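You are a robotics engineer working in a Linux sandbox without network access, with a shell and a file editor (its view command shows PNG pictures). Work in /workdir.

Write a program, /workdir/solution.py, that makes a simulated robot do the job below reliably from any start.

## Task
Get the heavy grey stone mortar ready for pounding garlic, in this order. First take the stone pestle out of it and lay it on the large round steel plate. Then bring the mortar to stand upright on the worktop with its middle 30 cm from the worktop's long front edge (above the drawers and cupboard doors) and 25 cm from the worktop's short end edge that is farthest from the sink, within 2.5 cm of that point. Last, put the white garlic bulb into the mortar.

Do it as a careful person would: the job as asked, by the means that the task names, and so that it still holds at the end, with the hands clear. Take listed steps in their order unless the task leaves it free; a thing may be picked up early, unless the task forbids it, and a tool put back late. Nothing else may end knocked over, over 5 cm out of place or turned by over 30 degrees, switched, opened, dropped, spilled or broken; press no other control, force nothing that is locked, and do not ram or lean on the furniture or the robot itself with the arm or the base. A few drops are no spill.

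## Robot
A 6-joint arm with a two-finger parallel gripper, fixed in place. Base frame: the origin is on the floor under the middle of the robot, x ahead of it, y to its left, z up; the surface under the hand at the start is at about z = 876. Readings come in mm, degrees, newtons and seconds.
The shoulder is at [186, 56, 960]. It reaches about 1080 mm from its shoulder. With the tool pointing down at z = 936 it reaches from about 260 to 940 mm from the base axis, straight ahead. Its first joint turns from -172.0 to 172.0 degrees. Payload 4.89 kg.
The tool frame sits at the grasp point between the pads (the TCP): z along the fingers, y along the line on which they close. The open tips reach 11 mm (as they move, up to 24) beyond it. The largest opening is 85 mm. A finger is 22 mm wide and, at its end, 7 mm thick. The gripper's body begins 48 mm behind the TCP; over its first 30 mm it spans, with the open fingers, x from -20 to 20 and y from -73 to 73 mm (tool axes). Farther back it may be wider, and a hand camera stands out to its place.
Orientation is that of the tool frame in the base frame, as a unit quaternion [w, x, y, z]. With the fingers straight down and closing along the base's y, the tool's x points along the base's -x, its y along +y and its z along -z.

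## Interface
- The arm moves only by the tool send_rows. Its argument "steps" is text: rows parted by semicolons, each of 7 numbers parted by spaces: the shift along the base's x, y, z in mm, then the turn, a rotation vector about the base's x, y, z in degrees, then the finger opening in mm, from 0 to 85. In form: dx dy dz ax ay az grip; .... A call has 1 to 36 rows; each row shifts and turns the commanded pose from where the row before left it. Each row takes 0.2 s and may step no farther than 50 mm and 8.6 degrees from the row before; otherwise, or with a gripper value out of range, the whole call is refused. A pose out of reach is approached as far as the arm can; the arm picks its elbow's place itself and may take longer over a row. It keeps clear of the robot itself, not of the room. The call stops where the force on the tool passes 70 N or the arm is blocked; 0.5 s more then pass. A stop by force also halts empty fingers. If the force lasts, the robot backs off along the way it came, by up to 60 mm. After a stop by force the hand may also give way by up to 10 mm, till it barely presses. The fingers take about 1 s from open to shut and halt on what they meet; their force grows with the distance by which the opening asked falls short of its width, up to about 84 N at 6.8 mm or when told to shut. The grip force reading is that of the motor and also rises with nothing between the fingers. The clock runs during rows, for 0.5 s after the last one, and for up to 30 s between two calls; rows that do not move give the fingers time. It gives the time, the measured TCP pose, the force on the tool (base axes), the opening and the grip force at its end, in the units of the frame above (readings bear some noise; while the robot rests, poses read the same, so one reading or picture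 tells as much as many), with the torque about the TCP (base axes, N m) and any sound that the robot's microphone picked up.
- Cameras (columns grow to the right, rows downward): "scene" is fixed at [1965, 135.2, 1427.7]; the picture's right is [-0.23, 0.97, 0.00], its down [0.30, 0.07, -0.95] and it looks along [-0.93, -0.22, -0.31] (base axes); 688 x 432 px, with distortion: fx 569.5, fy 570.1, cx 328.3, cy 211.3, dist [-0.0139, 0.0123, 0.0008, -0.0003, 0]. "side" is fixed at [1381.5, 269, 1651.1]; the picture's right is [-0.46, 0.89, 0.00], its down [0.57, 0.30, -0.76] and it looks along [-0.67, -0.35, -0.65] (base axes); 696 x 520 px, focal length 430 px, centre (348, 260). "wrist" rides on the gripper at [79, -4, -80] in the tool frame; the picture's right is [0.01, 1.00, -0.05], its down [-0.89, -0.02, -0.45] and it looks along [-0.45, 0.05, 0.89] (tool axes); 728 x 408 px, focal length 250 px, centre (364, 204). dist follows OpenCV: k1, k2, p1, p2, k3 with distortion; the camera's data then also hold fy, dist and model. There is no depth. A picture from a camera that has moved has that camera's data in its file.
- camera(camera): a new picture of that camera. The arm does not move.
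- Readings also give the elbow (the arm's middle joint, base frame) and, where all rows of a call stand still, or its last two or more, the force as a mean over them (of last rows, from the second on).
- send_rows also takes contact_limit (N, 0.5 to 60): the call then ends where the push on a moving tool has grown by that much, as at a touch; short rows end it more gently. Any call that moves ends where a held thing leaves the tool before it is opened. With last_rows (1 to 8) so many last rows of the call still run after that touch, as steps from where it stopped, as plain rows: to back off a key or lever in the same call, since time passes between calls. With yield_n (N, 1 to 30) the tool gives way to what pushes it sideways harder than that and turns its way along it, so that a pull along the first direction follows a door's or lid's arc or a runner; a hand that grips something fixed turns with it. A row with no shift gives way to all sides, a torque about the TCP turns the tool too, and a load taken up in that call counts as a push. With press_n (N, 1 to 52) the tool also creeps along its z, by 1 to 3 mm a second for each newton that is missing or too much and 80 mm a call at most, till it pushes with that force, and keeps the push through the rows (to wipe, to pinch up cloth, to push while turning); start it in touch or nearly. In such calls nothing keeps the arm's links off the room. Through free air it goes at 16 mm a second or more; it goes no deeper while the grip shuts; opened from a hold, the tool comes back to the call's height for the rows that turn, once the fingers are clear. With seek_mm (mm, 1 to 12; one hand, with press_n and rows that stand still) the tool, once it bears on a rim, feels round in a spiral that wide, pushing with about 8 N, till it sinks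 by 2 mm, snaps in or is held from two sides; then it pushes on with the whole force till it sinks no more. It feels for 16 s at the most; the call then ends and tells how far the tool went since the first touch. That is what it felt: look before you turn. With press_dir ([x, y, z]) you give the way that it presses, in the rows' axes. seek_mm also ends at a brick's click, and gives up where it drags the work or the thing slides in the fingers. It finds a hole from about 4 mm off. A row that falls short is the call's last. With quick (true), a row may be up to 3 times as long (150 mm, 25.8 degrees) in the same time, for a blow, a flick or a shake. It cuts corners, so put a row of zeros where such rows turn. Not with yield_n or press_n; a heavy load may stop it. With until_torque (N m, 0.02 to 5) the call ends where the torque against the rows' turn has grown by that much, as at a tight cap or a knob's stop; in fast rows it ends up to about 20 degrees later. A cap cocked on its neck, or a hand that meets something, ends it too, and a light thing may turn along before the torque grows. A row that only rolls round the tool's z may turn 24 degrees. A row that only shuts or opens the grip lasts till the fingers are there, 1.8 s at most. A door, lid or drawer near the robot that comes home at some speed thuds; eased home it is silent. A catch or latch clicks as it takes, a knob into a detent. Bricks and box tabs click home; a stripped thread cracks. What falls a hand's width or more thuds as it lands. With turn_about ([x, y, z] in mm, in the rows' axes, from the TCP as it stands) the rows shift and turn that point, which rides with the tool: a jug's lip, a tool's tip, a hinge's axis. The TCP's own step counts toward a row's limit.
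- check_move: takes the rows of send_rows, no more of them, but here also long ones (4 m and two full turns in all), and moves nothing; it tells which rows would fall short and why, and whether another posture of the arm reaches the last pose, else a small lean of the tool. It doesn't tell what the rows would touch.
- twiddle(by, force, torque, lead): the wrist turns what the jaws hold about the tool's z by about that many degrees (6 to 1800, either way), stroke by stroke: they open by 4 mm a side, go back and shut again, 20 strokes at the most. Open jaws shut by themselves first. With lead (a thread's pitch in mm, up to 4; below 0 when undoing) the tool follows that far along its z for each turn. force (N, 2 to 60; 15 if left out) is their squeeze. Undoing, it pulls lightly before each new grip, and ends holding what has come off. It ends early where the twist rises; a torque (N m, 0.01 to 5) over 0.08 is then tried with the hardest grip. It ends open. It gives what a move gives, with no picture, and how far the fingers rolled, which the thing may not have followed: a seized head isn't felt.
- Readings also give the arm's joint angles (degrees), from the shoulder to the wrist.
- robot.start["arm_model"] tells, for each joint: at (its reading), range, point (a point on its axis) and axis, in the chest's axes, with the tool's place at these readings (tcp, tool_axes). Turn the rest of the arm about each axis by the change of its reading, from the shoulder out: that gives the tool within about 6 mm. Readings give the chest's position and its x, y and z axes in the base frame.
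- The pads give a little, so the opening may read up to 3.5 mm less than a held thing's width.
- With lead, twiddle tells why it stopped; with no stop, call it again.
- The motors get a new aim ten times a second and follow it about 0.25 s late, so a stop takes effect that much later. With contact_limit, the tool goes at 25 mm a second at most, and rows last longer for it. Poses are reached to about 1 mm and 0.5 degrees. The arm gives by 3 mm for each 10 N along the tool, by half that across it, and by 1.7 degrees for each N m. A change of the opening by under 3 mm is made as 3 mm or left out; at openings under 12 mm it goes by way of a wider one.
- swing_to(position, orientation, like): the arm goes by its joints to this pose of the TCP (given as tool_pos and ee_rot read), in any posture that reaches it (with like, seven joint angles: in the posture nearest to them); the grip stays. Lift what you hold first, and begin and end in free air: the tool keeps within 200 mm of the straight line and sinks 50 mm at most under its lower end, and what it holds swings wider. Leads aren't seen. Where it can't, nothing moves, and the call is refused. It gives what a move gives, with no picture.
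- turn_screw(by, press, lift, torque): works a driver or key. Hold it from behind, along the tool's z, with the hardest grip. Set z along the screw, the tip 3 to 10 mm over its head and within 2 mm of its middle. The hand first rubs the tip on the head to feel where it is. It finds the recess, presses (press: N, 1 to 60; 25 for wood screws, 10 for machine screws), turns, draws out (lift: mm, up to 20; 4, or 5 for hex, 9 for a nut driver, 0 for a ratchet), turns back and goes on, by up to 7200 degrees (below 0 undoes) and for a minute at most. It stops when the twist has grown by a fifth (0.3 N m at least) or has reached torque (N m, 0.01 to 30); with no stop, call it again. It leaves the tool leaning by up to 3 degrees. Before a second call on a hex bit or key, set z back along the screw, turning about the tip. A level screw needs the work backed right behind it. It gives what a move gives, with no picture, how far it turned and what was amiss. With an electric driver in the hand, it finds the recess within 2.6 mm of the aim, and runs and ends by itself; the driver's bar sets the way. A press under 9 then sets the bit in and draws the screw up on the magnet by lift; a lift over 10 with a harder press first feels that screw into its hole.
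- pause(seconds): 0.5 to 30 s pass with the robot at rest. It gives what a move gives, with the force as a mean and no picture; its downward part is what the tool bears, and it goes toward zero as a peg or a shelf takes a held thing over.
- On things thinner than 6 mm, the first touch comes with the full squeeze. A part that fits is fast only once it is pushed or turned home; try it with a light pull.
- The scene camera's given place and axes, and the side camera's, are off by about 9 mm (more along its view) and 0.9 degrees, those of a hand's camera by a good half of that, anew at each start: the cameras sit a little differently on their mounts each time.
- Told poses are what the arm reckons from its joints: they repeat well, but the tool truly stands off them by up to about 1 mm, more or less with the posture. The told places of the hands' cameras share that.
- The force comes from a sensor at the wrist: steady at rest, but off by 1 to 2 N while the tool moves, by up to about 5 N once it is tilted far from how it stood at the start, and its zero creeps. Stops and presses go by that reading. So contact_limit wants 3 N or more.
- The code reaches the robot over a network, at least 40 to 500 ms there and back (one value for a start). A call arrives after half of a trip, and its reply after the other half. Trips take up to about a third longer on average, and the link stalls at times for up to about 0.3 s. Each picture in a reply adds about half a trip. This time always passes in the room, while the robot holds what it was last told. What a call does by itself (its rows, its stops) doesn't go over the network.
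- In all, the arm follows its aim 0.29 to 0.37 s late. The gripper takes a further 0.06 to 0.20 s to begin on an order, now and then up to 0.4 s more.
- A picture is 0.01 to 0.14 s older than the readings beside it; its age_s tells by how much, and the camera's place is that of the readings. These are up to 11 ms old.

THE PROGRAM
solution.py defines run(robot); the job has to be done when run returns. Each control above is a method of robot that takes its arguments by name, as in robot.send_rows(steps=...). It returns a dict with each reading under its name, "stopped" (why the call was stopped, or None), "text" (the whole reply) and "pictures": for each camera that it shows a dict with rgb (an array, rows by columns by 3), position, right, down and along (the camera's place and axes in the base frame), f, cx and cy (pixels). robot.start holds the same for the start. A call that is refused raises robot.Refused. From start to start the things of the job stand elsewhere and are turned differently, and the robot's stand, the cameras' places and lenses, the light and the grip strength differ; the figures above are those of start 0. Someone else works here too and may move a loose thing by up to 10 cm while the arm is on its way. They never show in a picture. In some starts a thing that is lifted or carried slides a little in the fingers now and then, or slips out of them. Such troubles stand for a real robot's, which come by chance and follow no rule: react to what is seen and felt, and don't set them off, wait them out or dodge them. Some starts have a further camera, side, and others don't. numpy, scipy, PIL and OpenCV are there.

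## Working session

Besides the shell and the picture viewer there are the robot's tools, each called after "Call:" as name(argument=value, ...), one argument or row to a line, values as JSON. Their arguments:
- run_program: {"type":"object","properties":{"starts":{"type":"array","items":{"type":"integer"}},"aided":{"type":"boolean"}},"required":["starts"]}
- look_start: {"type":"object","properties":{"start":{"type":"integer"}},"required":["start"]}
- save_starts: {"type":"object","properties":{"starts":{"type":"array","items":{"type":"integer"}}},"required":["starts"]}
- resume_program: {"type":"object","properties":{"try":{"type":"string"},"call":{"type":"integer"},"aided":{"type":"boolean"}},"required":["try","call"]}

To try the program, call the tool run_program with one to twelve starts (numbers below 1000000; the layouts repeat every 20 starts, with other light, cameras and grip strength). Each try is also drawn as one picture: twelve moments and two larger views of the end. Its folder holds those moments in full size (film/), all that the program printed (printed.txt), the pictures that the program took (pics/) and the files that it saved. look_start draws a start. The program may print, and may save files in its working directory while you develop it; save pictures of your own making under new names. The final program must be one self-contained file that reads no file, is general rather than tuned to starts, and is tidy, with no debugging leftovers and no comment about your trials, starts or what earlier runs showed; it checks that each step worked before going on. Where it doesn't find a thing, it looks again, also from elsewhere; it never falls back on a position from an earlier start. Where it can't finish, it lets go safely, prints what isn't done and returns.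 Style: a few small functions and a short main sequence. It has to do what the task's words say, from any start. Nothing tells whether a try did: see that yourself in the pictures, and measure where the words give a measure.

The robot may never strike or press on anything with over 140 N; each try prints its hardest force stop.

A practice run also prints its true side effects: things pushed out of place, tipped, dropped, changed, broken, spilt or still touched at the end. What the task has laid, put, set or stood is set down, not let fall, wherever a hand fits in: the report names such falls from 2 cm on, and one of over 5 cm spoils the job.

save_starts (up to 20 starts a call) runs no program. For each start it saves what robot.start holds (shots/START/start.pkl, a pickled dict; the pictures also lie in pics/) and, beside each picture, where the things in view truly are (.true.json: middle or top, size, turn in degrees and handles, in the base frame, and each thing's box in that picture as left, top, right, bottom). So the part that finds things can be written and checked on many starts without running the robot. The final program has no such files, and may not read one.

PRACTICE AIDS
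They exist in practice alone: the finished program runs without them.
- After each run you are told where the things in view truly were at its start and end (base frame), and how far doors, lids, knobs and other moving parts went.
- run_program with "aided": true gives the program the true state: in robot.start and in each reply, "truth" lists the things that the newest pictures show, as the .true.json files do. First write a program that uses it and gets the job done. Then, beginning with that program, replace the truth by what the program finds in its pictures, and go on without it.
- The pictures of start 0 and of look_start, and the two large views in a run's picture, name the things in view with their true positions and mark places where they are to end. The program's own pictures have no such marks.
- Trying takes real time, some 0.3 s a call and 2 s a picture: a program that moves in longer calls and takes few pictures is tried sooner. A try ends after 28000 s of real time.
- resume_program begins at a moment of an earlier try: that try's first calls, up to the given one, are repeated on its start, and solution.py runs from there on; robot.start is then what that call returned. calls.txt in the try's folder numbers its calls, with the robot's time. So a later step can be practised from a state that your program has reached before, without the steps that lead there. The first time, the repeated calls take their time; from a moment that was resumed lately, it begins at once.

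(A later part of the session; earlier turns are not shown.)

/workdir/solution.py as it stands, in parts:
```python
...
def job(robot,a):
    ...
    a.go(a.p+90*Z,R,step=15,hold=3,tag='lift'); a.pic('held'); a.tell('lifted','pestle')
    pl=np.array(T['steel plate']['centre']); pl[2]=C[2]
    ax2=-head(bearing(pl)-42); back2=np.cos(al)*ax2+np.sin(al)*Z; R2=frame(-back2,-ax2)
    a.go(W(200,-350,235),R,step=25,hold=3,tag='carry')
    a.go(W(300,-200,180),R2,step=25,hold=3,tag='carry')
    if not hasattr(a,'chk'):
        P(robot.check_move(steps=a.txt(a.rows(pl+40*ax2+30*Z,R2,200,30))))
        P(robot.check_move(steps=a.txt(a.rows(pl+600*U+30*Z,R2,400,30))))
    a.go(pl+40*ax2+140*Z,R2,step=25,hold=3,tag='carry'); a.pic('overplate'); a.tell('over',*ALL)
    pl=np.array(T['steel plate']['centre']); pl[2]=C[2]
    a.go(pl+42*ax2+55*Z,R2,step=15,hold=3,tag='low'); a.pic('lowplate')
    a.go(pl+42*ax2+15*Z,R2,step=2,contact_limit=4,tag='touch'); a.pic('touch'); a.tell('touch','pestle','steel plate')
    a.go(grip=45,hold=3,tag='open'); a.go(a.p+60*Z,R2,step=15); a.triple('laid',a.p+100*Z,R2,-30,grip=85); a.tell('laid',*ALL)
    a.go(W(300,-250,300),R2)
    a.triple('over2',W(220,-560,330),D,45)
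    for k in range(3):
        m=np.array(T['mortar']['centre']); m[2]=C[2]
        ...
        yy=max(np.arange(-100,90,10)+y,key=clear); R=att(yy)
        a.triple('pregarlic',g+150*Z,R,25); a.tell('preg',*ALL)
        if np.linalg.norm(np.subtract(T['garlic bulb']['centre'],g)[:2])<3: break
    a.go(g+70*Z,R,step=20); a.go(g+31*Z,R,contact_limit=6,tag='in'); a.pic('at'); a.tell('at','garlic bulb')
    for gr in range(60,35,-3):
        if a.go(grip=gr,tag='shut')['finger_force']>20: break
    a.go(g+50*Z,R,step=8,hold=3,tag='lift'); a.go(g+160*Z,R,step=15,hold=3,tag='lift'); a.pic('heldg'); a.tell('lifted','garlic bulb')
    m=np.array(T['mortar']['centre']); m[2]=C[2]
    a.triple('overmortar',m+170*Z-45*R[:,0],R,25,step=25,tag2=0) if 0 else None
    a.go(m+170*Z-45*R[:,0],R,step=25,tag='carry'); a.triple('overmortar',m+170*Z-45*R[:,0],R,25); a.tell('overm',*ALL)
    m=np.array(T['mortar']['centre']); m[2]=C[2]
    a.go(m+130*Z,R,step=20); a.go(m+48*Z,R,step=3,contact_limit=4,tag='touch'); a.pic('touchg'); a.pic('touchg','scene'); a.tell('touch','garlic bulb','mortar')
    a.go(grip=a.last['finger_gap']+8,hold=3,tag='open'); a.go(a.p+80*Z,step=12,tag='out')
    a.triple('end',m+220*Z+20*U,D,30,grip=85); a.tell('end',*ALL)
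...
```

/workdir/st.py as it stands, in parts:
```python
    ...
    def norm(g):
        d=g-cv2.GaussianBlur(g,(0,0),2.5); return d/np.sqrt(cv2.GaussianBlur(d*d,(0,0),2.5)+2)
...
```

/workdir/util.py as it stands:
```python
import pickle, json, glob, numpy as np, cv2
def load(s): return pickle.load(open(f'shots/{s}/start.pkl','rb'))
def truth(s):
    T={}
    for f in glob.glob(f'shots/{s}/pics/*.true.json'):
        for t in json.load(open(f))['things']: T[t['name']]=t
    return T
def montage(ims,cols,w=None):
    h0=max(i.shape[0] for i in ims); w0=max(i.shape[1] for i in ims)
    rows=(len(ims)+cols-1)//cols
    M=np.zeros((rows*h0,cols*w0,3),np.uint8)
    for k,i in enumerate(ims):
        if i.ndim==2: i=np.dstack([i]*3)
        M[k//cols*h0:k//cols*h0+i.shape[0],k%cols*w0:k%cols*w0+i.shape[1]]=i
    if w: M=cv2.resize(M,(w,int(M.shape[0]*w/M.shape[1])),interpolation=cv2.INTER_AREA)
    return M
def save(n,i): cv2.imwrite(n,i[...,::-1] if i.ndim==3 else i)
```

Call:
run_program(
  starts=[1,3],
  aided=true,
)

```text
start 1: the program ran to its end; ended at 185 s after 130 calls; force stops 0; side effects: none; picture: runs/004_start1/film.png
truly, at the start (base frame, mm): pestle middle [493.0, -568.0, 961.0], turned -107.0 degrees; steel plate middle [803.0, 183.0, 879.0], turned 88.0 degrees; mortar middle [468.0, -591.0, 913.0], turned -142.0 degrees; worktop right of the hob top [657.0, -306.0, 868.0], turned -174.0 degrees; garlic bulb middle [615.0, -128.0, 893.0], turned 44.0 degrees
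truly, at the end (base frame, mm): pestle middle [826.0, 173.0, 890.0], turned -31.0 degrees; steel plate middle [804.0, 182.0, 879.0], turned 88.0 degrees; mortar middle [547.0, -8.0, 913.0], turned -145.0 degrees; worktop right of the hob top [657.0, -306.0, 868.0], turned -174.0 degrees; garlic bulb middle [548.0, -2.0, 917.0], turned 35.0 degrees; steel cup of turmeric middle [800.0, -19.0, 886.0], turned -114.0 degrees; teaspoon middle [748.0, -156.0, 875.0], turned -116.0 degrees; steel tumbler middle [682.0, -362.0, 916.0], turned 135.0 degrees; steel cup of salt middle [860.0, -222.0, 886.0], turned -122.0 degrees; dial middle [500.0, -388.0, 916.0], turned to 0.0 degrees (shut 0.0, open 355.0); kitchen timer middle [500.0, -388.0, 885.0], turned 150.0 degrees
truly, parts that move: yellow gas lever turns from 0 (shut) to 90 (open) degrees: 0 at the start, 0 to 0 on the way, 0 at the end; dial turns from 0 (shut) to 355 (open) degrees: 0 at the start, 0 to 0 on the way, 0 at the end

start 3: the program ran to its end; ended at 185 s after 131 calls; force stops 0; side effects: none; picture: runs/004_start3/film.png
truly, at the start (base frame, mm): pestle middle [843.0, -494.0, 962.0], turned -72.0 degrees; steel plate middle [893.0, 422.0, 880.0], turned -35.0 degrees; mortar middle [853.0, -526.0, 913.0], turned -98.0 degrees; worktop right of the hob top [879.0, -195.0, 868.0], turned -138.0 degrees; garlic bulb middle [723.0, -245.0, 894.0], turned -69.0 degrees
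truly, at the end (base frame, mm): pestle middle [897.0, 422.0, 891.0], turned -19.0 degrees; steel plate middle [893.0, 422.0, 880.0], turned -35.0 degrees; mortar middle [612.0, -18.0, 913.0], turned -97.0 degrees; worktop right of the hob top [879.0, -195.0, 868.0], turned -138.0 degrees; garlic bulb middle [614.0, -25.0, 918.0], turned -65.0 degrees; teaspoon middle [777.0, -4.0, 876.0], turned -94.0 degrees; steel cup of turmeric middle [888.0, 129.0, 887.0], turned -133.0 degrees; dial middle [858.0, -278.0, 916.0], turned to 0.0 degrees (shut 0.0, open 355.0); kitchen timer middle [858.0, -278.0, 886.0], turned -179.0 degrees; steel tumbler middle [945.0, -205.0, 917.0], turned 177.0 degrees; steel cup of salt middle [999.0, -25.0, 887.0], turned -157.0 degrees
truly, parts that move: yellow gas lever turns from 0 (shut) to 90 (open) degrees: 0 at the start, 0 to 0 on the way, 0 at the end; dial turns from 0 (shut) to 355 (open) degrees: 0 at the start, 0 to 0 on the way, 0 at the end; front right burner knob turns from 0 (shut) to 180 (open) degrees: 0 at the start, 0 to 0 on the way, 0 at the end; back right burner knob turns from 0 (shut) to 180 (open) degrees: 0 at the start, 0 to 0 on the way, 0 at the end
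```

```bash
cd /workdir; cut -c1-330 runs/004_start3/out.txt | grep -v -e '^pre' -e '^mort' -e '^carry' -e '^over' -e '^at' -e '^low' | tr -s ' '; python -c "
from util import *
L=pickle.load(open('runs/004_start3/log.pkl','rb'))
ims=[]
for i,l in enumerate(L):
    if l['tag'] in ('cal',) or i==len(L)-1 or L[i+1]['tag']!=l['tag'] or L[i+1]['cam']!=l['cam']:
        if l['tag'] in ('at','held','heldm','lowplate'): continue
        im=cv2.resize(l['pic']['rgb'],(437,245),interpolation=cv2.INTER_AREA); cv2.putText(im,l['tag'],(5,20),0,.7,(255,0,0),2); ims.append(im)
save('v/a.png',montage(ims,4))
"
```

```text
start [('mortar', [853, -526, 913], 0), ('pestle', [843, -494, 962], 60), ('garlic bulb', [723, -245, 894], 0), ('steel plate', [893, 422, 880], 0)]
 t 28.3 p [ 774.7 -316.3 1187. ] err [-27. 175.1 19. ] F [0.1, 0.4, -0.2] T [-0.05, 0.02, 0] gap 85.1 0.1 J6 -75.8 {'out of reach, approached as far as the arm can': 'row 3 (row 3: joint 3 at its end (1 is at the shoulder); short by 28.0 mm and 0.0 degrees)'}
 t 29.6 p [ 774.9 -320.6 1186.2] err [-29.4 121.4 18.2] F [0.4, 0.5, 0.3] T [-0.09, 0.06, 0] gap 85.1 0.0 J6 -76.0 {'out of reach, approached as far as the arm can': 'row 1 (row 1: joint 3 at its end (1 is at the shoulder); short by 28.0 mm and 0.0 degrees)'}
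 t 30.9 p [ 775.7 -324.6 1183.9] err [-52. 143.4 15.9] F [-0.2, 0.5, 0.9] T [-0.07, -0.01, 0.01] gap 85.1 0.0 J6 -76.3 {'out of reach, approached as far as the arm can': 'row 1 (row 1: joint 3 at its end (1 is at the shoulder); short by 35.0 mm and 0.0 degrees)'}
in t 41.7 p [ 832.6 -478.7 1001.9] err [-0.4 -0.3 0.6] F [-0.2, 0.2, 1.1] T [-0.13, 0.03, 0] gap 60.5 0.1 J6 -116.8 
shut t 44.4 p [ 832.6 -478.7 1001.8] err [ 0. 0. -0.1] F [-0.3, 0.6, 1] T [-0.14, -0.03, 0.01] gap 26.8 62.4 J6 -116.8 
lift t 46.8 p [ 833.2 -478.5 1021.7] err [ 0.6 0.2 -0.1] F [0.5, 0.3, -1.7] T [-0.09, 0.18, 0.02] gap 26.8 62.9 J6 -116.7 
lift t 49.4 p [ 832.9 -478.5 1111.4] err [-0.3 0. -0.3] F [-0.2, 0, -1.8] T [-0.05, 0.08, 0.01] gap 26.8 62.8 J6 -116.1 
lifted [('pestle', [846, -493, 1072], 61)]
{'stopped': None, 'text': 'every row is in reach', 'every row is in reach': '', 'truth': [{'name': 'pestle', 'centre': [625, 78, 1040], 'size': [151, 39, 39], 'yaw': -18, 'tilt': 57, 'foot_top_z': [1011, 1069], 'handles': [[596, 85, 1037]]}, {'name': 'steel plate', 'centre': [893, 422, 880], 'size': [224, 218, 23], 'yaw': -35, '
{'stopped': None, 'text': 'would fall short: row 2, 3 (row 2: joint 3 at its end (1 is at the shoulder); short by 184.0 mm and 0.0 degrees; no clear posture reaches the last pose from here)', 'would fall short': 'row 2, 3 (row 2: joint 3 at its end (1 is at the shoulder); short by 184.0 mm and 0.0 degrees; no clear posture reach
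touch t 71.6 p [853.3 433.9 900. ] err [ 0.5 -0.2 17. ] F [-0.3, 1.1, -0.2] T [-0.07, 0.32, -0.04] gap 26.8 62.9 J6 -143.0 STOP stopped in row 15: the force on the tool changed by as much as was asked; the commanded pose now lies on the row's line, as far along as the tool got {'stopped in row 15': "the force on the tool changed
touch [('pestle', [897, 423, 891], 56), ('steel plate', [893, 422, 880], 0)]
open t 73.9 p [853.5 433.7 899.9] err [ 0.2 -0.2 -0.1] F [0.2, 1, 1.8] T [-0.13, 0.16, -0.06] gap 45.2 0.0 J6 -143.1 
laid [('mortar', [853, -526, 913], 0), ('pestle', [897, 422, 891], 54), ('garlic bulb', [723, -245, 894], 0), ('steel plate', [893, 422, 880], 0)]
 t 93.2 p [ 779.4 -334.4 1185.7] err [-26.9 160.6 15.7] F [0.6, 0.5, 0.1] T [-0.08, 0.09, 0.01] gap 85.1 0.0 J6 -82.2 {'out of reach, approached as far as the arm can': 'row 3 (row 3: joint 3 at its end (1 is at the shoulder); short by 10.0 mm and 1.0 degrees)'}
 t 94.8 p [ 783.9 -414.1 1133. ] err [ -8.6 101.8 63. ] F [0.4, 0.2, 0.5] T [-0.02, 0.06, 0.02] gap 59.9 0.0 J6 -90.6 {'out of reach, approached as far as the arm can': 'row 3 (row 3: joint 3 at its end (1 is at the shoulder); short by 12.0 mm and 1.0 degrees)'}
 t 98.2 p [ 788.7 -483.8 1068.2] err [-17.6 11.2 -1.8] F [-0.1, -0.1, 0.1] T [-0.02, 0, 0.01] gap 59.9 0.0 J6 -99.1 {'out of reach, approached as far as the arm can': 'row 1 (row 1: joint 3 at its end (1 is at the shoulder); short by 21.0 mm and 0.0 degrees)'}
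in t 102.7 p [ 806.6 -494.9 939.6] err [ 0.3 0.1 -0.4] F [0.2, 0.3, 0.4] T [-0.04, 0.02, 0.02] gap 59.9 0.1 J6 -98.8 
shut t 105.7 p [ 806.6 -495.1 939.9] err [ 0. -0.2 0.3] F [-1.1, 1.8, 0.8] T [-0.27, 0.11, 0.1] gap 14.0 63.0 J6 -98.7 
lift t 108.0 p [ 805.4 -494.2 958.3] err [-1.2 0.9 -1.6] F [0.5, 0.4, -13.2] T [0.32, 0.68, 0.01] gap 14.0 62.9 J6 -98.8 
lifted [('mortar', [852, -525, 932], 0)]
lift t 110.5 p [ 803.4 -493. 1015.9] err [ -2.9 2. -36.1] F [-0.3, 0.3, -13.6] T [0.38, 0.57, 0.02] gap 14.0 62.3 J6 -98.8 {'out of reach, approached as far as the arm can': 'row 6 (row 6: joint 3 at its end (1 is at the shoulder); short by 12.0 mm and 0.0 degrees)'}
touch t 124.7 p [564.7 12.9 940.1] err [-0.8 0.1 10.1] F [0.2, 0.5, -9.4] T [0.33, 0.61, 0.02] gap 14.0 62.7 J6 -69.5 STOP stopped in row 15: the force on the tool changed by as much as was asked; the commanded pose now lies on the row's line, as far along as the tool got {'stopped in row 15': "the force on the tool changed by
open t 127.0 p [564.7 12.9 940.1] err [0. 0. 0.] F [0.1, 0.5, 0.4] T [-0.08, 0.02, 0.01] gap 45.5 0.2 J6 -69.5 
placed [('mortar', [612, -18, 913], 0), ('pestle', [897, 422, 891], 54), ('garlic bulb', [723, -245, 894], 0), ('steel plate', [893, 422, 880], 0)]
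goal [612.1 -18.2 868. ]
in t 148.2 p [ 723.4 -244.9 899.4] err [0.4 0.1 0.4] F [-0.1, 0.6, 0.8] T [-0.08, -0.03, 0.04] gap 85.1 0.1 J6 -73.3 
shut t 150.0 p [ 723.4 -244.9 899.6] err [0. 0. 0.2] F [0.1, 0.7, 0.7] T [-0.1, -0.01, 0.04] gap 60.5 0.0 J6 -73.3 
shut t 151.7 p [ 723.4 -244.9 899.6] err [0. 0. 0.] F [0.2, 0.6, 0.8] T [-0.09, 0.01, 0.04] gap 57.2 0.0 J6 -73.3 
shut t 153.4 p [ 723.4 -244.9 899.6] err [0. 0. 0.] F [0.1, 0.5, 0.9] T [-0.06, 0.01, 0.04] gap 54.4 0.9 J6 -73.3 
shut t 154.7 p [ 723.4 -244.9 899.8] err [0. 0. 0.2] F [0.2, 0.4, 1.5] T [-0.05, 0.02, 0.04] gap 54.4 12.9 J6 -73.3 
shut t 155.9 p [ 723.4 -244.9 899.9] err [0. 0. 0.1] F [-0.5, 0.9, 3.7] T [-0.06, -0.04, 0.04] gap 54.4 34.6 J6 -73.3 
lift t 158.0 p [ 723.7 -245.1 917. ] err [ 0.7 -0.1 -1. ] F [0.4, 0.1, -0.5] T [-0.01, 0.04, 0] gap 54.4 34.9 J6 -73.1 
lift t 161.0 p [ 722.2 -245.4 1028.8] err [-0.8 -0.4 0.8] F [-0.5, -0.4, -0.6] T [0.07, -0.09, 0.01] gap 54.4 33.8 J6 -73.2 
lifted [('garlic bulb', [722, -247, 1023], 0)]
touch t 175.7 p [611.7 -18. 935.9] err [-0.3 0. 19.9] F [-0.1, 0.3, 0.9] T [-0.01, 0.01, 0.02] gap 54.0 30.8 J6 -57.7 STOP stopped in row 23: the force on the tool changed by as much as was asked; the commanded pose now lies on the row's line, as far along as the tool got {'stopped in row 23': "the force on the tool changed b
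touch [('garlic bulb', [612, -18, 933], 7), ('mortar', [612, -18, 913], 0)]
open t 178.3 p [611.9 -18.1 936.3] err [ 0.2 -0.1 0.4] F [0.1, 0.1, 0.8] T [0.01, 0, 0.01] gap 62.5 0.0 J6 -58.2 
out t 180.6 p [ 611.4 -17.7 1015.7] err [-0.5 0.4 -0.6] F [0.1, -0.1, 0.3] T [0.01, 0, -0.01] gap 62.5 0.0 J6 -58.2 
end [('mortar', [612, -18, 913], 0), ('pestle', [897, 422, 891], 54), ('garlic bulb', [614, -25, 918], 0), ('steel plate', [893, 422, 880], 0)]
```

View /workdir/v/a.png

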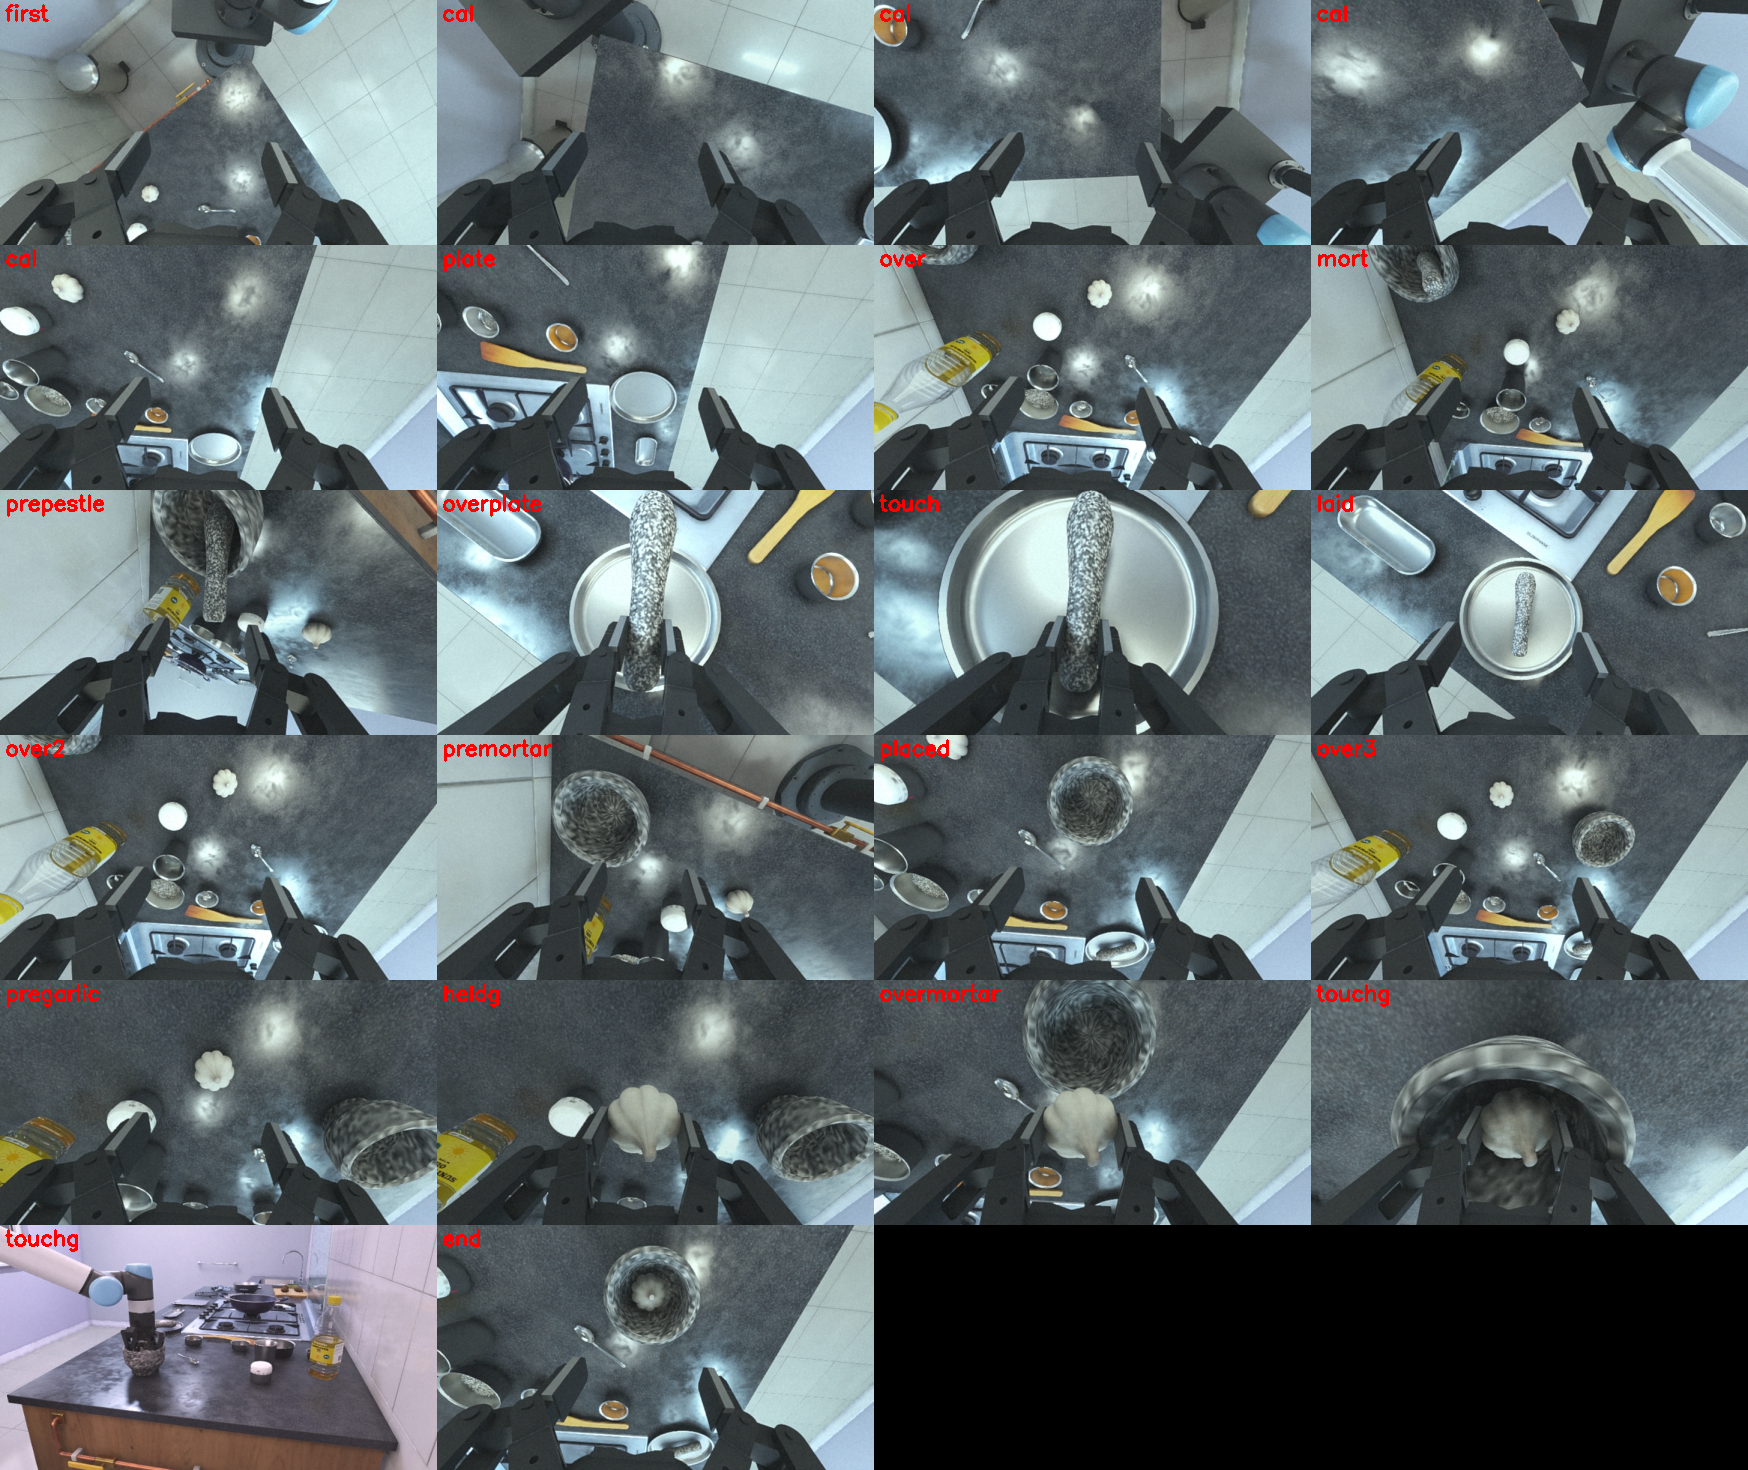

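Call:
run_program(
  starts=[2,4,5,6,7,8,9,10,11,12,13,14],
  aided=true,
)

```text
start 2: the program ran to its end; ended at 176 s after 130 calls; force stops 0; side effects: none; picture: runs/005_start2/film.png
truly, at the start (base frame, mm): pestle middle [424.0, -629.0, 967.0], turned -144.0 degrees; steel plate middle [872.0, 12.0, 884.0], turned 178.0 degrees; mortar middle [396.0, -649.0, 918.0], turned -170.0 degrees; worktop right of the hob top [622.0, -461.0, 873.0], turned 176.0 degrees; garlic bulb middle [535.0, -301.0, 899.0], turned 53.0 degrees
truly, at the end (base frame, mm): pestle middle [875.0, 12.0, 896.0], turned -43.0 degrees; steel plate middle [872.0, 12.0, 884.0], turned 178.0 degrees; mortar middle [564.0, -146.0, 918.0], turned -170.0 degrees; worktop right of the hob top [622.0, -461.0, 873.0], turned 176.0 degrees; garlic bulb middle [560.0, -143.0, 923.0], turned 55.0 degrees; teaspoon middle [716.0, -228.0, 880.0], turned -47.0 degrees; dial middle [473.0, -433.0, 921.0], turned to 0.0 degrees (shut 0.0, open 355.0); steel cup of salt middle [765.0, -371.0, 891.0], turned 128.0 degrees; kitchen timer middle [473.0, -433.0, 890.0], turned 148.0 degrees; steel cup of turmeric middle [882.0, -259.0, 891.0], turned 163.0 degrees; steel tumbler middle [650.0, -478.0, 921.0], turned 154.0 degrees
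truly, parts that move: dial turns from 0 (shut) to 355 (open) degrees: 0 at the start, 0 to 0 on the way, 0 at the end; top drawer slides from 0 (shut) to 475 (open) mm: 0 at the start, 0 to 0 on the way, 0 at the end; second drawer slides from 0 (shut) to 475 (open) mm: 0 at the start, 0 to 0 on the way, 0 at the end; yellow gas lever turns from 0 (shut) to 90 (open) degrees: 0 at the start, 0 to 0 on the way, 0 at the end

start 4: the program ran to its end; ended at 194 s after 130 calls; force stops 0; side effects: none; picture: runs/005_start4/film.png
truly, at the start (base frame, mm): pestle middle [458.0, -582.0, 966.0], turned -104.0 degrees; steel plate middle [877.0, 188.0, 884.0], turned -161.0 degrees; mortar middle [450.0, -616.0, 918.0], turned -129.0 degrees; worktop right of the hob top [638.0, -325.0, 873.0], turned -175.0 degrees; garlic bulb middle [337.0, -113.0, 898.0], turned -120.0 degrees; dial middle [487.0, -360.0, 920.0], turned to 0.0 degrees (shut 0.0, open 355.0)
truly, at the end (base frame, mm): pestle middle [570.0, -41.0, 892.0], turned -128.0 degrees; steel plate middle [873.0, 181.0, 884.0], turned -158.0 degrees; mortar middle [493.0, -570.0, 918.0], turned -148.0 degrees; worktop right of the hob top [638.0, -325.0, 873.0], turned -175.0 degrees; garlic bulb middle [494.0, -574.0, 922.0], turned -126.0 degrees; lid middle [725.0, -538.0, 1140.0], turned -112.0 degrees; sunflower oil bottle middle [725.0, -538.0, 1009.0], turned -112.0 degrees; dial middle [487.0, -360.0, 920.0], turned to 0.0 degrees (shut 0.0, open 355.0); steel tumbler middle [664.0, -397.0, 921.0], turned 141.0 degrees; kitchen timer middle [487.0, -360.0, 890.0], turned 126.0 degrees; steel bowl of grated coconut middle [797.0, -349.0, 899.0], turned 143.0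 degrees; steel cup of mustard seeds middle [898.0, -503.0, 891.0], turned 135.0 degrees
truly, parts that move: dial turns from 0 (shut) to 355 (open) degrees: 0 at the start, 0 to 0 on the way, 0 at the end; yellow gas lever turns from 0 (shut) to 90 (open) degrees: 0 at the start, 0 to 0 on the way, 0 at the end

start 5: the program ran to its end; ended at 181 s after 132 calls; force stops 0; side effects: none; picture: runs/005_start5/film.png
truly, at the start (base frame, mm): pestle middle [386.0, -710.0, 960.0], turned -157.0 degrees; steel plate middle [881.0, -52.0, 878.0], turned -33.0 degrees; mortar middle [363.0, -735.0, 912.0], turned -152.0 degrees; worktop right of the hob top [595.0, -494.0, 867.0], turned 175.0 degrees; garlic bulb middle [438.0, -374.0, 892.0], turned 58.0 degrees
truly, at the end (base frame, mm): pestle middle [880.0, -54.0, 890.0], turned -46.0 degrees; steel plate middle [881.0, -52.0, 878.0], turned -33.0 degrees; mortar middle [544.0, -178.0, 912.0], turned -153.0 degrees; worktop right of the hob top [595.0, -494.0, 867.0], turned 175.0 degrees; garlic bulb middle [545.0, -175.0, 916.0], turned 62.0 degrees; teaspoon middle [715.0, -353.0, 874.0], turned -117.0 degrees; steel cup of turmeric middle [847.0, -306.0, 885.0], turned 172.0 degrees; steel cup of salt middle [774.0, -440.0, 885.0], turned -148.0 degrees; steel tumbler middle [575.0, -566.0, 915.0], turned 160.0 degrees
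truly, parts that move: yellow gas lever turns from 0 (shut) to 90 (open) degrees: 0 at the start, 0 to 0 on the way, 0 at the end; dial turns from 0 (shut) to 355 (open) degrees: 0 at the start, 0 to 0 on the way, 0 at the end; top drawer slides from 0 (shut) to 475 (open) mm: 0 at the start, 0 to 0 on the way, 0 at the end; second drawer slides from 0 (shut) to 475 (open) mm: 0 at the start, 0 to 0 on the way, 0 at the end

start 6: the program ran to its end; ended at 212 s after 129 calls; force stops 0; side effects: none; picture: runs/005_start6/film.png
truly, at the start (base frame, mm): pestle middle [456.0, -603.0, 972.0], turned -145.0 degrees; steel plate middle [769.0, 155.0, 892.0], turned -154.0 degrees; mortar middle [430.0, -621.0, 925.0], turned -157.0 degrees; worktop right of the hob top [626.0, -352.0, 880.0], turned -179.0 degrees; garlic bulb middle [335.0, -174.0, 906.0], turned 150.0 degrees
truly, at the end (base frame, mm): pestle middle [772.0, 158.0, 903.0], turned -31.0 degrees; steel plate middle [769.0, 155.0, 892.0], turned -154.0 degrees; mortar middle [542.0, -43.0, 925.0], turned -156.0 degrees; worktop right of the hob top [626.0, -352.0, 880.0], turned -179.0 degrees; garlic bulb middle [542.0, -43.0, 930.0], turned 149.0 degrees; teaspoon middle [655.0, -160.0, 887.0], turned -104.0 degrees; steel cup of turmeric middle [786.0, -130.0, 899.0], turned -125.0 degrees; steel cup of salt middle [768.0, -244.0, 899.0], turned -120.0 degrees; steel tumbler middle [645.0, -393.0, 929.0], turned -139.0 degrees; dial middle [466.0, -411.0, 928.0], turned to 0.0 degrees (shut 0.0, open 355.0); kitchen timer middle [466.0, -411.0, 898.0], turned -154.0 degrees
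truly, parts that move: dial turns from 0 (shut) to 355 (open) degrees: 0 at the start, 0 to 0 on the way, 0 at the end; top drawer slides from 0 (shut) to 475 (open) mm: 0 at the start, 0 to 0 on the way, 0 at the end; second drawer slides from 0 (shut) to 475 (open) mm: 0 at the start, 0 to 0 on the way, 0 at the end; yellow gas lever turns from 0 (shut) to 90 (open) degrees: 0 at the start, 0 to 0 on the way, 0 at the end

start 7: the program ran to its end; ended at 218 s after 131 calls; force stops 0; side effects: mortar was dropped, not set down; mortar was let fall 4 cm into its place; picture: runs/005_start7/film.png
truly, at the start (base frame, mm): pestle middle [331.0, -706.0, 958.0], turned -137.0 degrees; steel plate middle [756.0, -39.0, 876.0], turned -14.0 degrees; mortar middle [298.0, -714.0, 910.0], turned -175.0 degrees; worktop right of the hob top [541.0, -454.0, 865.0], turned 174.0 degrees; garlic bulb middle [416.0, -291.0, 891.0], turned 14.0 degrees
truly, at the end (base frame, mm): pestle middle [758.0, -40.0, 888.0], turned -46.0 degrees; steel plate middle [756.0, -39.0, 876.0], turned -14.0 degrees; mortar middle [287.0, -675.0, 910.0], turned -155.0 degrees; worktop right of the hob top [541.0, -454.0, 865.0], turned 174.0 degrees; garlic bulb middle [284.0, -673.0, 915.0], turned 13.0 degrees; lid middle [577.0, -747.0, 1132.0], turned -173.0 degrees; dial middle [413.0, -466.0, 913.0], turned to 0.0 degrees (shut 0.0, open 355.0); sunflower oil bottle middle [577.0, -747.0, 1001.0], turned -173.0 degrees; kitchen timer middle [413.0, -466.0, 882.0], turned 105.0 degrees; steel tumbler middle [576.0, -444.0, 913.0], turned -160.0 degrees; steel bowl of grated coconut middle [650.0, -598.0, 891.0], turned -138.0 degrees
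truly, parts that move: dial turns from 0 (shut) to 355 (open) degrees: 0 at the start, 0 to 0 on the way, 0 at the end

start 8: the program ran to its end; ended at 215 s after 130 calls; force stops 0; side effects: none; picture: runs/005_start8/film.png
truly, at the start (base frame, mm): pestle middle [448.0, -582.0, 959.0], turned -124.0 degrees; steel plate middle [820.0, 98.0, 877.0], turned -168.0 degrees; mortar middle [429.0, -610.0, 911.0], turned -150.0 degrees; worktop right of the hob top [683.0, -358.0, 866.0], turned -177.0 degrees; garlic bulb middle [395.0, -421.0, 891.0], turned 138.0 degrees; dial middle [482.0, -405.0, 913.0], turned to 0.0 degrees (shut 0.0, open 355.0); steel tumbler middle [603.0, -336.0, 914.0], turned -145.0 degrees; kitchen timer middle [482.0, -405.0, 883.0], turned 147.0 degrees
truly, at the end (base frame, mm): pestle middle [824.0, 101.0, 888.0], turned -37.0 degrees; steel plate middle [820.0, 98.0, 877.0], turned -168.0 degrees; mortar middle [450.0, -555.0, 911.0], turned -143.0 degrees; worktop right of the hob top [683.0, -358.0, 866.0], turned -177.0 degrees; garlic bulb middle [450.0, -558.0, 915.0], turned 140.0 degrees; dial middle [482.0, -405.0, 913.0], turned to 0.0 degrees (shut 0.0, open 355.0); kitchen timer middle [482.0, -405.0, 883.0], turned 147.0 degrees; lid middle [702.0, -659.0, 1133.0], turned 164.0 degrees; sunflower oil bottle middle [702.0, -659.0, 1002.0], turned 164.0 degrees; steel tumbler middle [603.0, -336.0, 914.0], turned -145.0 degrees; steel bowl of grated coconut middle [789.0, -445.0, 892.0], turned 146.0 degrees
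truly, parts that move: dial turns from 0 (shut) to 355 (open) degrees: 0 at the start, 0 to 0 on the way, 0 at the end; yellow gas lever turns from 0 (shut) to 90 (open) degrees: 0 at the start, 0 to 0 on the way, 0 at the end

start 9: the program ran to its end; ended at 183 s after 132 calls; force stops 0; side effects: none; picture: runs/005_start9/film.png
truly, at the start (base frame, mm): pestle middle [372.0, -619.0, 962.0], turned -145.0 degrees; steel plate middle [950.0, 88.0, 882.0], turned -5.0 degrees; mortar middle [353.0, -646.0, 915.0], turned -156.0 degrees; worktop right of the hob top [622.0, -423.0, 870.0], turned 178.0 degrees; garlic bulb middle [335.0, -152.0, 896.0], turned -84.0 degrees; dial middle [438.0, -454.0, 918.0], turned to 0.0 degrees (shut 0.0, open 355.0); kitchen timer middle [438.0, -454.0, 887.0], turned -175.0 degrees
truly, at the end (base frame, mm): pestle middle [952.0, 89.0, 893.0], turned -38.0 degrees; steel plate middle [950.0, 88.0, 882.0], turned -5.0 degrees; mortar middle [554.0, -111.0, 915.0], turned -156.0 degrees; worktop right of the hob top [622.0, -423.0, 870.0], turned 178.0 degrees; garlic bulb middle [555.0, -111.0, 920.0], turned -86.0 degrees; teaspoon middle [734.0, -257.0, 877.0], turned -83.0 degrees; steel cup of turmeric middle [809.0, -188.0, 888.0], turned 156.0 degrees; steel tumbler middle [633.0, -393.0, 918.0], turned 127.0 degrees; steel cup of salt middle [828.0, -295.0, 888.0], turned -172.0 degrees; dial middle [438.0, -454.0, 918.0], turned to 0.0 degrees (shut 0.0, open 355.0); kitchen timer middle [438.0, -454.0, 887.0], turned -175.0 degrees; wooden spatula middle [915.0, -261.0, 879.0], turned -91.0 degrees; steel bowl of grated coconut middle [788.0, -445.0, 896.0], turned -141.0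 degrees
truly, parts that move: dial turns from 0 (shut) to 355 (open) degrees: 0 at the start, 0 to 0 on the way, 0 at the end; yellow gas lever turns from 0 (shut) to 90 (open) degrees: 0 at the start, 0 to 0 on the way, 0 at the end

start 10: the program ran to its end; ended at 182 s after 132 calls; force stops 0; side effects: none; picture: runs/005_start10/film.png
truly, at the start (base frame, mm): pestle middle [486.0, -563.0, 960.0], turned -138.0 degrees; steel plate middle [768.0, 220.0, 879.0], turned 64.0 degrees; mortar middle [469.0, -592.0, 912.0], turned -157.0 degrees; worktop right of the hob top [640.0, -302.0, 867.0], turned -174.0 degrees; garlic bulb middle [479.0, -211.0, 893.0], turned -134.0 degrees; lid middle [689.0, -500.0, 1135.0], turned -165.0 degrees; dial middle [587.0, -364.0, 915.0], turned to 0.0 degrees (shut 0.0, open 355.0)
truly, at the end (base frame, mm): pestle middle [770.0, 221.0, 890.0], turned -27.0 degrees; steel plate middle [768.0, 220.0, 879.0], turned 64.0 degrees; mortar middle [484.0, -504.0, 912.0], turned -158.0 degrees; worktop right of the hob top [640.0, -302.0, 867.0], turned -174.0 degrees; garlic bulb middle [484.0, -509.0, 917.0], turned -136.0 degrees; lid middle [689.0, -500.0, 1135.0], turned -165.0 degrees; sunflower oil bottle middle [689.0, -500.0, 1004.0], turned -165.0 degrees; dial middle [587.0, -364.0, 915.0], turned to 0.0 degrees (shut 0.0, open 355.0); kitchen timer middle [587.0, -364.0, 884.0], turned 155.0 degrees; steel tumbler middle [668.0, -261.0, 915.0], turned -144.0 degrees; steel cup of mustard seeds middle [854.0, -542.0, 885.0], turned -123.0 degrees; steel bowl of grated coconut middle [868.0, -369.0, 893.0], turned 140.0 degrees
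truly, parts that move: dial turns from 0 (shut) to 355 (open) degrees: 0 at the start, 0 to 0 on the way, 0 at the end; yellow gas lever turns from 0 (shut) to 90 (open) degrees: 0 at the start, 0 to 0 on the way, 0 at the end; top drawer slides from 0 (shut) to 475 (open) mm: 0 at the start, 0 to 0 on the way, 0 at the end; second drawer slides from 0 (shut) to 475 (open) mm: 0 at the start, 0 to 0 on the way, 0 at the end

start 11: the program ran to its end; ended at 201 s after 131 calls; force stops 0; side effects: none; picture: runs/005_start11/film.png
truly, at the start (base frame, mm): pestle middle [483.0, -630.0, 966.0], turned -127.0 degrees; steel plate middle [944.0, 146.0, 884.0], turned -144.0 degrees; mortar middle [462.0, -658.0, 917.0], turned -153.0 degrees; worktop right of the hob top [642.0, -353.0, 872.0], turned -176.0 degrees; garlic bulb middle [574.0, -310.0, 898.0], turned 171.0 degrees
truly, at the end (base frame, mm): pestle middle [947.0, 145.0, 895.0], turned -35.0 degrees; steel plate middle [944.0, 146.0, 884.0], turned -144.0 degrees; mortar middle [541.0, -49.0, 917.0], turned -153.0 degrees; worktop right of the hob top [642.0, -353.0, 872.0], turned -176.0 degrees; garlic bulb middle [539.0, -48.0, 922.0], turned 168.0 degrees; teaspoon middle [715.0, -191.0, 880.0], turned -40.0 degrees; steel cup of turmeric middle [825.0, -46.0, 891.0], turned -161.0 degrees; steel tumbler middle [694.0, -331.0, 921.0], turned -172.0 degrees; steel cup of salt middle [851.0, -214.0, 891.0], turned -154.0 degrees; dial middle [582.0, -414.0, 920.0], turned to 0.0 degrees (shut 0.0, open 355.0); kitchen timer middle [582.0, -414.0, 890.0], turned -167.0 degrees
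truly, parts that move: yellow gas lever turns from 0 (shut) to 90 (open) degrees: 0 at the start, 0 to 0 on the way, 0 at the end; dial turns from 0 (shut) to 355 (open) degrees: 0 at the start, 0 to 0 on the way, 0 at the end; top drawer slides from 0 (shut) to 475 (open) mm: 0 at the start, 0 to 0 on the way, 0 at the end; second drawer slides from 0 (shut) to 475 (open) mm: 0 at the start, 0 to 0 on the way, 0 at the end; front right burner knob turns from 0 (shut) to 180 (open) degrees: 0 at the start, 0 to 0 on the way, 0 at the end; oven temperature dial turns from 0 (shut) to 260 (open) degrees: 0 at the start, 0 to 0 on the way, 0 at the end

start 12: the program ran to its end; ended at 183 s after 130 calls; force stops 0; side effects: none; picture: runs/005_start12/film.png
truly, at the start (base frame, mm): pestle middle [421.0, -591.0, 966.0], turned -116.0 degrees; steel plate middle [876.0, 121.0, 884.0], turned -173.0 degrees; mortar middle [406.0, -623.0, 917.0], turned -142.0 degrees; worktop right of the hob top [642.0, -371.0, 872.0], turned -179.0 degrees; garlic bulb middle [514.0, -269.0, 898.0], turned -100.0 degrees; dial middle [492.0, -401.0, 920.0], turned to 0.0 degrees (shut 0.0, open 355.0); steel tumbler middle [616.0, -355.0, 921.0], turned -161.0 degrees; kitchen timer middle [492.0, -401.0, 890.0], turned -156.0 degrees; teaspoon middle [699.0, -151.0, 880.0], turned -62.0 degrees; steel cup of salt middle [780.0, -271.0, 891.0], turned 144.0 degrees; steel bowl of grated coconut middle [773.0, -409.0, 899.0], turned -150.0 degrees
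truly, at the end (base frame, mm): pestle middle [879.0, 121.0, 895.0], turned -36.0 degrees; steel plate middle [876.0, 121.0, 884.0], turned -173.0 degrees; mortar middle [462.0, -645.0, 917.0], turned -143.0 degrees; worktop right of the hob top [642.0, -371.0, 872.0], turned -179.0 degrees; garlic bulb middle [459.0, -644.0, 922.0], turned -103.0 degrees; lid middle [772.0, -637.0, 1140.0], turned -137.0 degrees; dial middle [492.0, -401.0, 920.0], turned to 0.0 degrees (shut 0.0, open 355.0); sunflower oil bottle middle [772.0, -637.0, 1009.0], turned -137.0 degrees; kitchen timer middle [492.0, -401.0, 890.0], turned -156.0 degrees; steel tumbler middle [616.0, -355.0, 921.0], turned -161.0 degrees; steel bowl of grated coconut middle [773.0, -409.0, 899.0], turned -150.0 degrees; steel cup of mustard seeds middle [859.0, -567.0, 891.0], turned 122.0 degrees
truly, parts that move: dial turns from 0 (shut) to 355 (open) degrees: 0 at the start, 0 to 0 on the way, 0 at the end; yellow gas lever turns from 0 (shut) to 90 (open) degrees: 0 at the start, 0 to 0 on the way, 0 at the end

start 13: the program ran to its end; ended at 211 s after 130 calls; force stops 0; side effects: none; picture: runs/005_start13/film.png
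truly, at the start (base frame, mm): pestle middle [427.0, -574.0, 960.0], turned -111.0 degrees; steel plate middle [830.0, 160.0, 878.0], turned -11.0 degrees; mortar middle [414.0, -607.0, 911.0], turned -137.0 degrees; worktop right of the hob top [655.0, -337.0, 866.0], turned -175.0 degrees; garlic bulb middle [353.0, -81.0, 892.0], turned 68.0 degrees
truly, at the end (base frame, mm): pestle middle [836.0, 159.0, 889.0], turned -33.0 degrees; steel plate middle [830.0, 160.0, 878.0], turned -11.0 degrees; mortar middle [552.0, -40.0, 911.0], turned -139.0 degrees; worktop right of the hob top [655.0, -337.0, 866.0], turned -175.0 degrees; garlic bulb middle [550.0, -37.0, 916.0], turned 71.0 degrees; teaspoon middle [717.0, -102.0, 873.0], turned -52.0 degrees; steel cup of turmeric middle [813.0, -74.0, 884.0], turned -134.0 degrees; steel tumbler middle [624.0, -369.0, 914.0], turned -124.0 degrees; steel cup of salt middle [827.0, -233.0, 884.0], turned -130.0 degrees; wooden spatula middle [924.0, -139.0, 875.0], turned -84.0 degrees; dial middle [501.0, -423.0, 914.0], turned to 0.0 degrees (shut 0.0, open 355.0); kitchen timer middle [501.0, -423.0, 883.0], turned -172.0 degrees
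truly, parts that move: dial turns from 0 (shut) to 355 (open) degrees: 0 at the start, 0 to 0 on the way, 0 at the end; yellow gas lever turns from 0 (shut) to 90 (open) degrees: 0 at the start, 0 to 0 on the way, 0 at the end

start 14: the program ran to its end; ended at 174 s after 131 calls; force stops 0; side effects: none; picture: runs/005_start14/film.png
truly, at the start (base frame, mm): pestle middle [378.0, -607.0, 964.0], turned -132.0 degrees; steel plate middle [976.0, 29.0, 883.0], turned 84.0 degrees; mortar middle [358.0, -632.0, 917.0], turned -135.0 degrees; worktop right of the hob top [585.0, -456.0, 872.0], turned 176.0 degrees; garlic bulb middle [317.0, -156.0, 897.0], turned -76.0 degrees
truly, at the end (base frame, mm): pestle middle [977.0, 26.0, 895.0], turned -42.0 degrees; steel plate middle [976.0, 29.0, 883.0], turned 84.0 degrees; mortar middle [527.0, -141.0, 917.0], turned -136.0 degrees; worktop right of the hob top [585.0, -456.0, 872.0], turned 176.0 degrees; garlic bulb middle [523.0, -143.0, 921.0], turned -76.0 degrees; teaspoon middle [651.0, -297.0, 879.0], turned -143.0 degrees; dial middle [467.0, -376.0, 920.0], turned to 0.0 degrees (shut 0.0, open 355.0); kitchen timer middle [467.0, -376.0, 889.0], turned 152.0 degrees; steel cup of turmeric middle [771.0, -256.0, 890.0], turned 129.0 degrees; steel tumbler middle [601.0, -455.0, 920.0], turned 176.0 degrees; steel cup of salt middle [832.0, -366.0, 890.0], turned -153.0 degrees; steel bowl of grated coconut middle [735.0, -473.0, 898.0], turned -138.0 degrees
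truly, parts that move: dial turns from 0 (shut) to 355 (open) degrees: 0 at the start, 0 to 0 on the way, 0 at the end; yellow gas lever turns from 0 (shut) to 90 (open) degrees: 0 at the start, 0 to 0 on the way, 0 at the end; top drawer slides from 0 (shut) to 475 (open) mm: 0 at the start, 0 to 0 on the way, 0 at the end; oven temperature dial turns from 0 (shut) to 260 (open) degrees: 0 at the start, 0 to 0 on the way, 0 at the end; front right burner knob turns from 0 (shut) to 180 (open) degrees: 0 at the start, 0 to 0 on the way, 0 at the end; second drawer slides from 0 (shut) to 475 (open) mm: 0 at the start, 0 to 0 on the way, 0 at the end
```

```bash
cd /workdir; cat > ev.py <<'E'
import sys,re
from util import *
for d in sys.argv[1:]:
    print('==',d)
    for l in open(d+'/out.txt'):
        if l.startswith('{'): continue
        if ('STOP' in l and not l.startswith('touch')) or ('{' in l and 'STOP' not in l): print('  ',re.sub(r' +',' ',re.sub(r"\{'stopped in.*?got\",?|err \[.*?\]|J6 \S+|the commanded pose now.*?got",'',l.strip()))[:330])
    L=pickle.load(open(d+'/log.pkl','rb'))
    for a,b in zip(L,L[1:]):
        for n in b['T']:
            if n in a['T'] and 'centre' in a['T'][n] and n!='dial':
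                e=np.subtract(b['T'][n]['centre'],a['T'][n]['centre'])
                held={'pestle':('held','overplate','lowplate','touch'),'mortar':('heldm','placed'),'garlic bulb':('heldg','overmortar','touchg','end')}.get(n,())
                if np.linalg.norm(e)>8 and b['tag'] not in held: print('   moved',n,a['tag'],b['tag'],e, 'hand dist',np.linalg.norm(a['p']-a['T'][n]['centre']).round(),np.linalg.norm(b['p']-a['T'][n]['centre']).round())
E
python ev.py runs/005_start*; grep -h ^shut runs/005_start*/out.txt | grep -o 'gap 1[0-9].* J' | tr '\n' ' '
```

```text
== runs/005_start10
   carry t 110.2 p [ 452. -406.3 1052. ] F [-0.2, 0.2, -0.3] T [-0.02, -0.03, -0.01] gap 0.0 19.8 STOP stopped in row 8: the held thing left the tool; the commanded pose is now the measured one {'heard': 'thud', 'stopped in row 8': 'the held thing left the tool; the commanded pose is now the measured one'}
== runs/005_start11
== runs/005_start12
   moved mortar premortar at [ 56. -22.   0.] hand dist 167.0 62.0
== runs/005_start13
== runs/005_start14
   t 1.7 p [ 68.8 -469.6 1216.4] F [1.2, 0.2, -0.3] T [-0.06, 0.18, -0.02] gap 85.2 0.1 {'out of reach, approached as far as the arm can': "row 1 (row 1: the arm would meet the robot's body; short by 24.0 mm and 0.0 degrees)"}
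== runs/005_start2
== runs/005_start4
   t 1.1 p [ 188. -408.7 1267.1] F [-0.5, 0.5, -0.2] T [-0.08, -0.06, 0] gap 85.1 0.1 {'out of reach, approached as far as the arm can': "row 1 (row 1: the arm would meet the robot's body; short by 13.0 mm and 0.0 degrees)"}
   carry t 62.3 p [ 508.4 -36.1 1093.5] F [1.3, 0.7, 1.4] T [-0.02, 0.27, -0.18] gap 0.0 34.7 STOP stopped in row 5: the held thing left the tool; the commanded pose is now the measured one {'heard': 'thud', 'stopped in row 5': 'the held thing left the tool; the commanded pose is now the measured one'}
   in t 107.2 p [ 420.2 -569.6 977.7] F [0.1, 2.1, 1.9] T [-0.18, 0.01, -0.03] gap 60.5 0.0 STOP stopped in row 2: the force on the tool changed by as much as was asked; }
   lift t 111.8 p [ 419.7 -568.5 996.6] F [0.1, 0.7, 0.1] T [-0.07, 0.01, -0.04] gap 0.0 34.5 STOP stopped in row 5: the held thing left the tool; the commanded pose is now the measured one {'stopped in row 5': 'the held thing left the tool; the commanded pose is now the measured one'}
   moved steel plate touch laid [-4. -7.  0.] hand dist 45.0 170.0
   moved mortar premortar at [48. 50.  0.] hand dist 167.0 81.0
== runs/005_start5
== runs/005_start6
== runs/005_start7
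   lift t 128.8 p [ 280.1 -661.2 1050. ] F [0.7, 0, -0.7] T [0, 0.09, -0.01] gap 0.0 6.1 STOP stopped in row 10: the held thing left the tool; the commanded pose is now the measured one {'stopped in row 10': 'the held thing left the tool; the commanded pose is now the measured one'}
== runs/005_start8
   in t 119.8 p [ 399.4 -562.2 977.5] F [0.5, -0.7, 1.6] T [0.03, 0.01, -0.02] gap 60.4 0.1 STOP stopped in row 1: the force on the tool changed by as much as was asked; }
   moved mortar premortar at [11. 67.  0.] hand dist 166.0 87.0
== runs/005_start9
   t 1.8 p [ 130.2 -459. 1243.3] F [-1.1, 0.7, -0.2] T [-0.11, -0.14, 0] gap 85.1 0.1 {'out of reach, approached as far as the arm can': "row 2 (row 2: the arm would meet the robot's body; short by 37.0 mm and 0.0 degrees)"}
gap 16.8 25.3 J gap 15.5 29.6 J gap 16.4 56.9 J gap 16.5 25.4 J gap 16.0 69.1 J gap 15.6 31.9 J gap 15.9 82.3 J gap 16.7 25.3 J gap 14.4 30.9 J 
```

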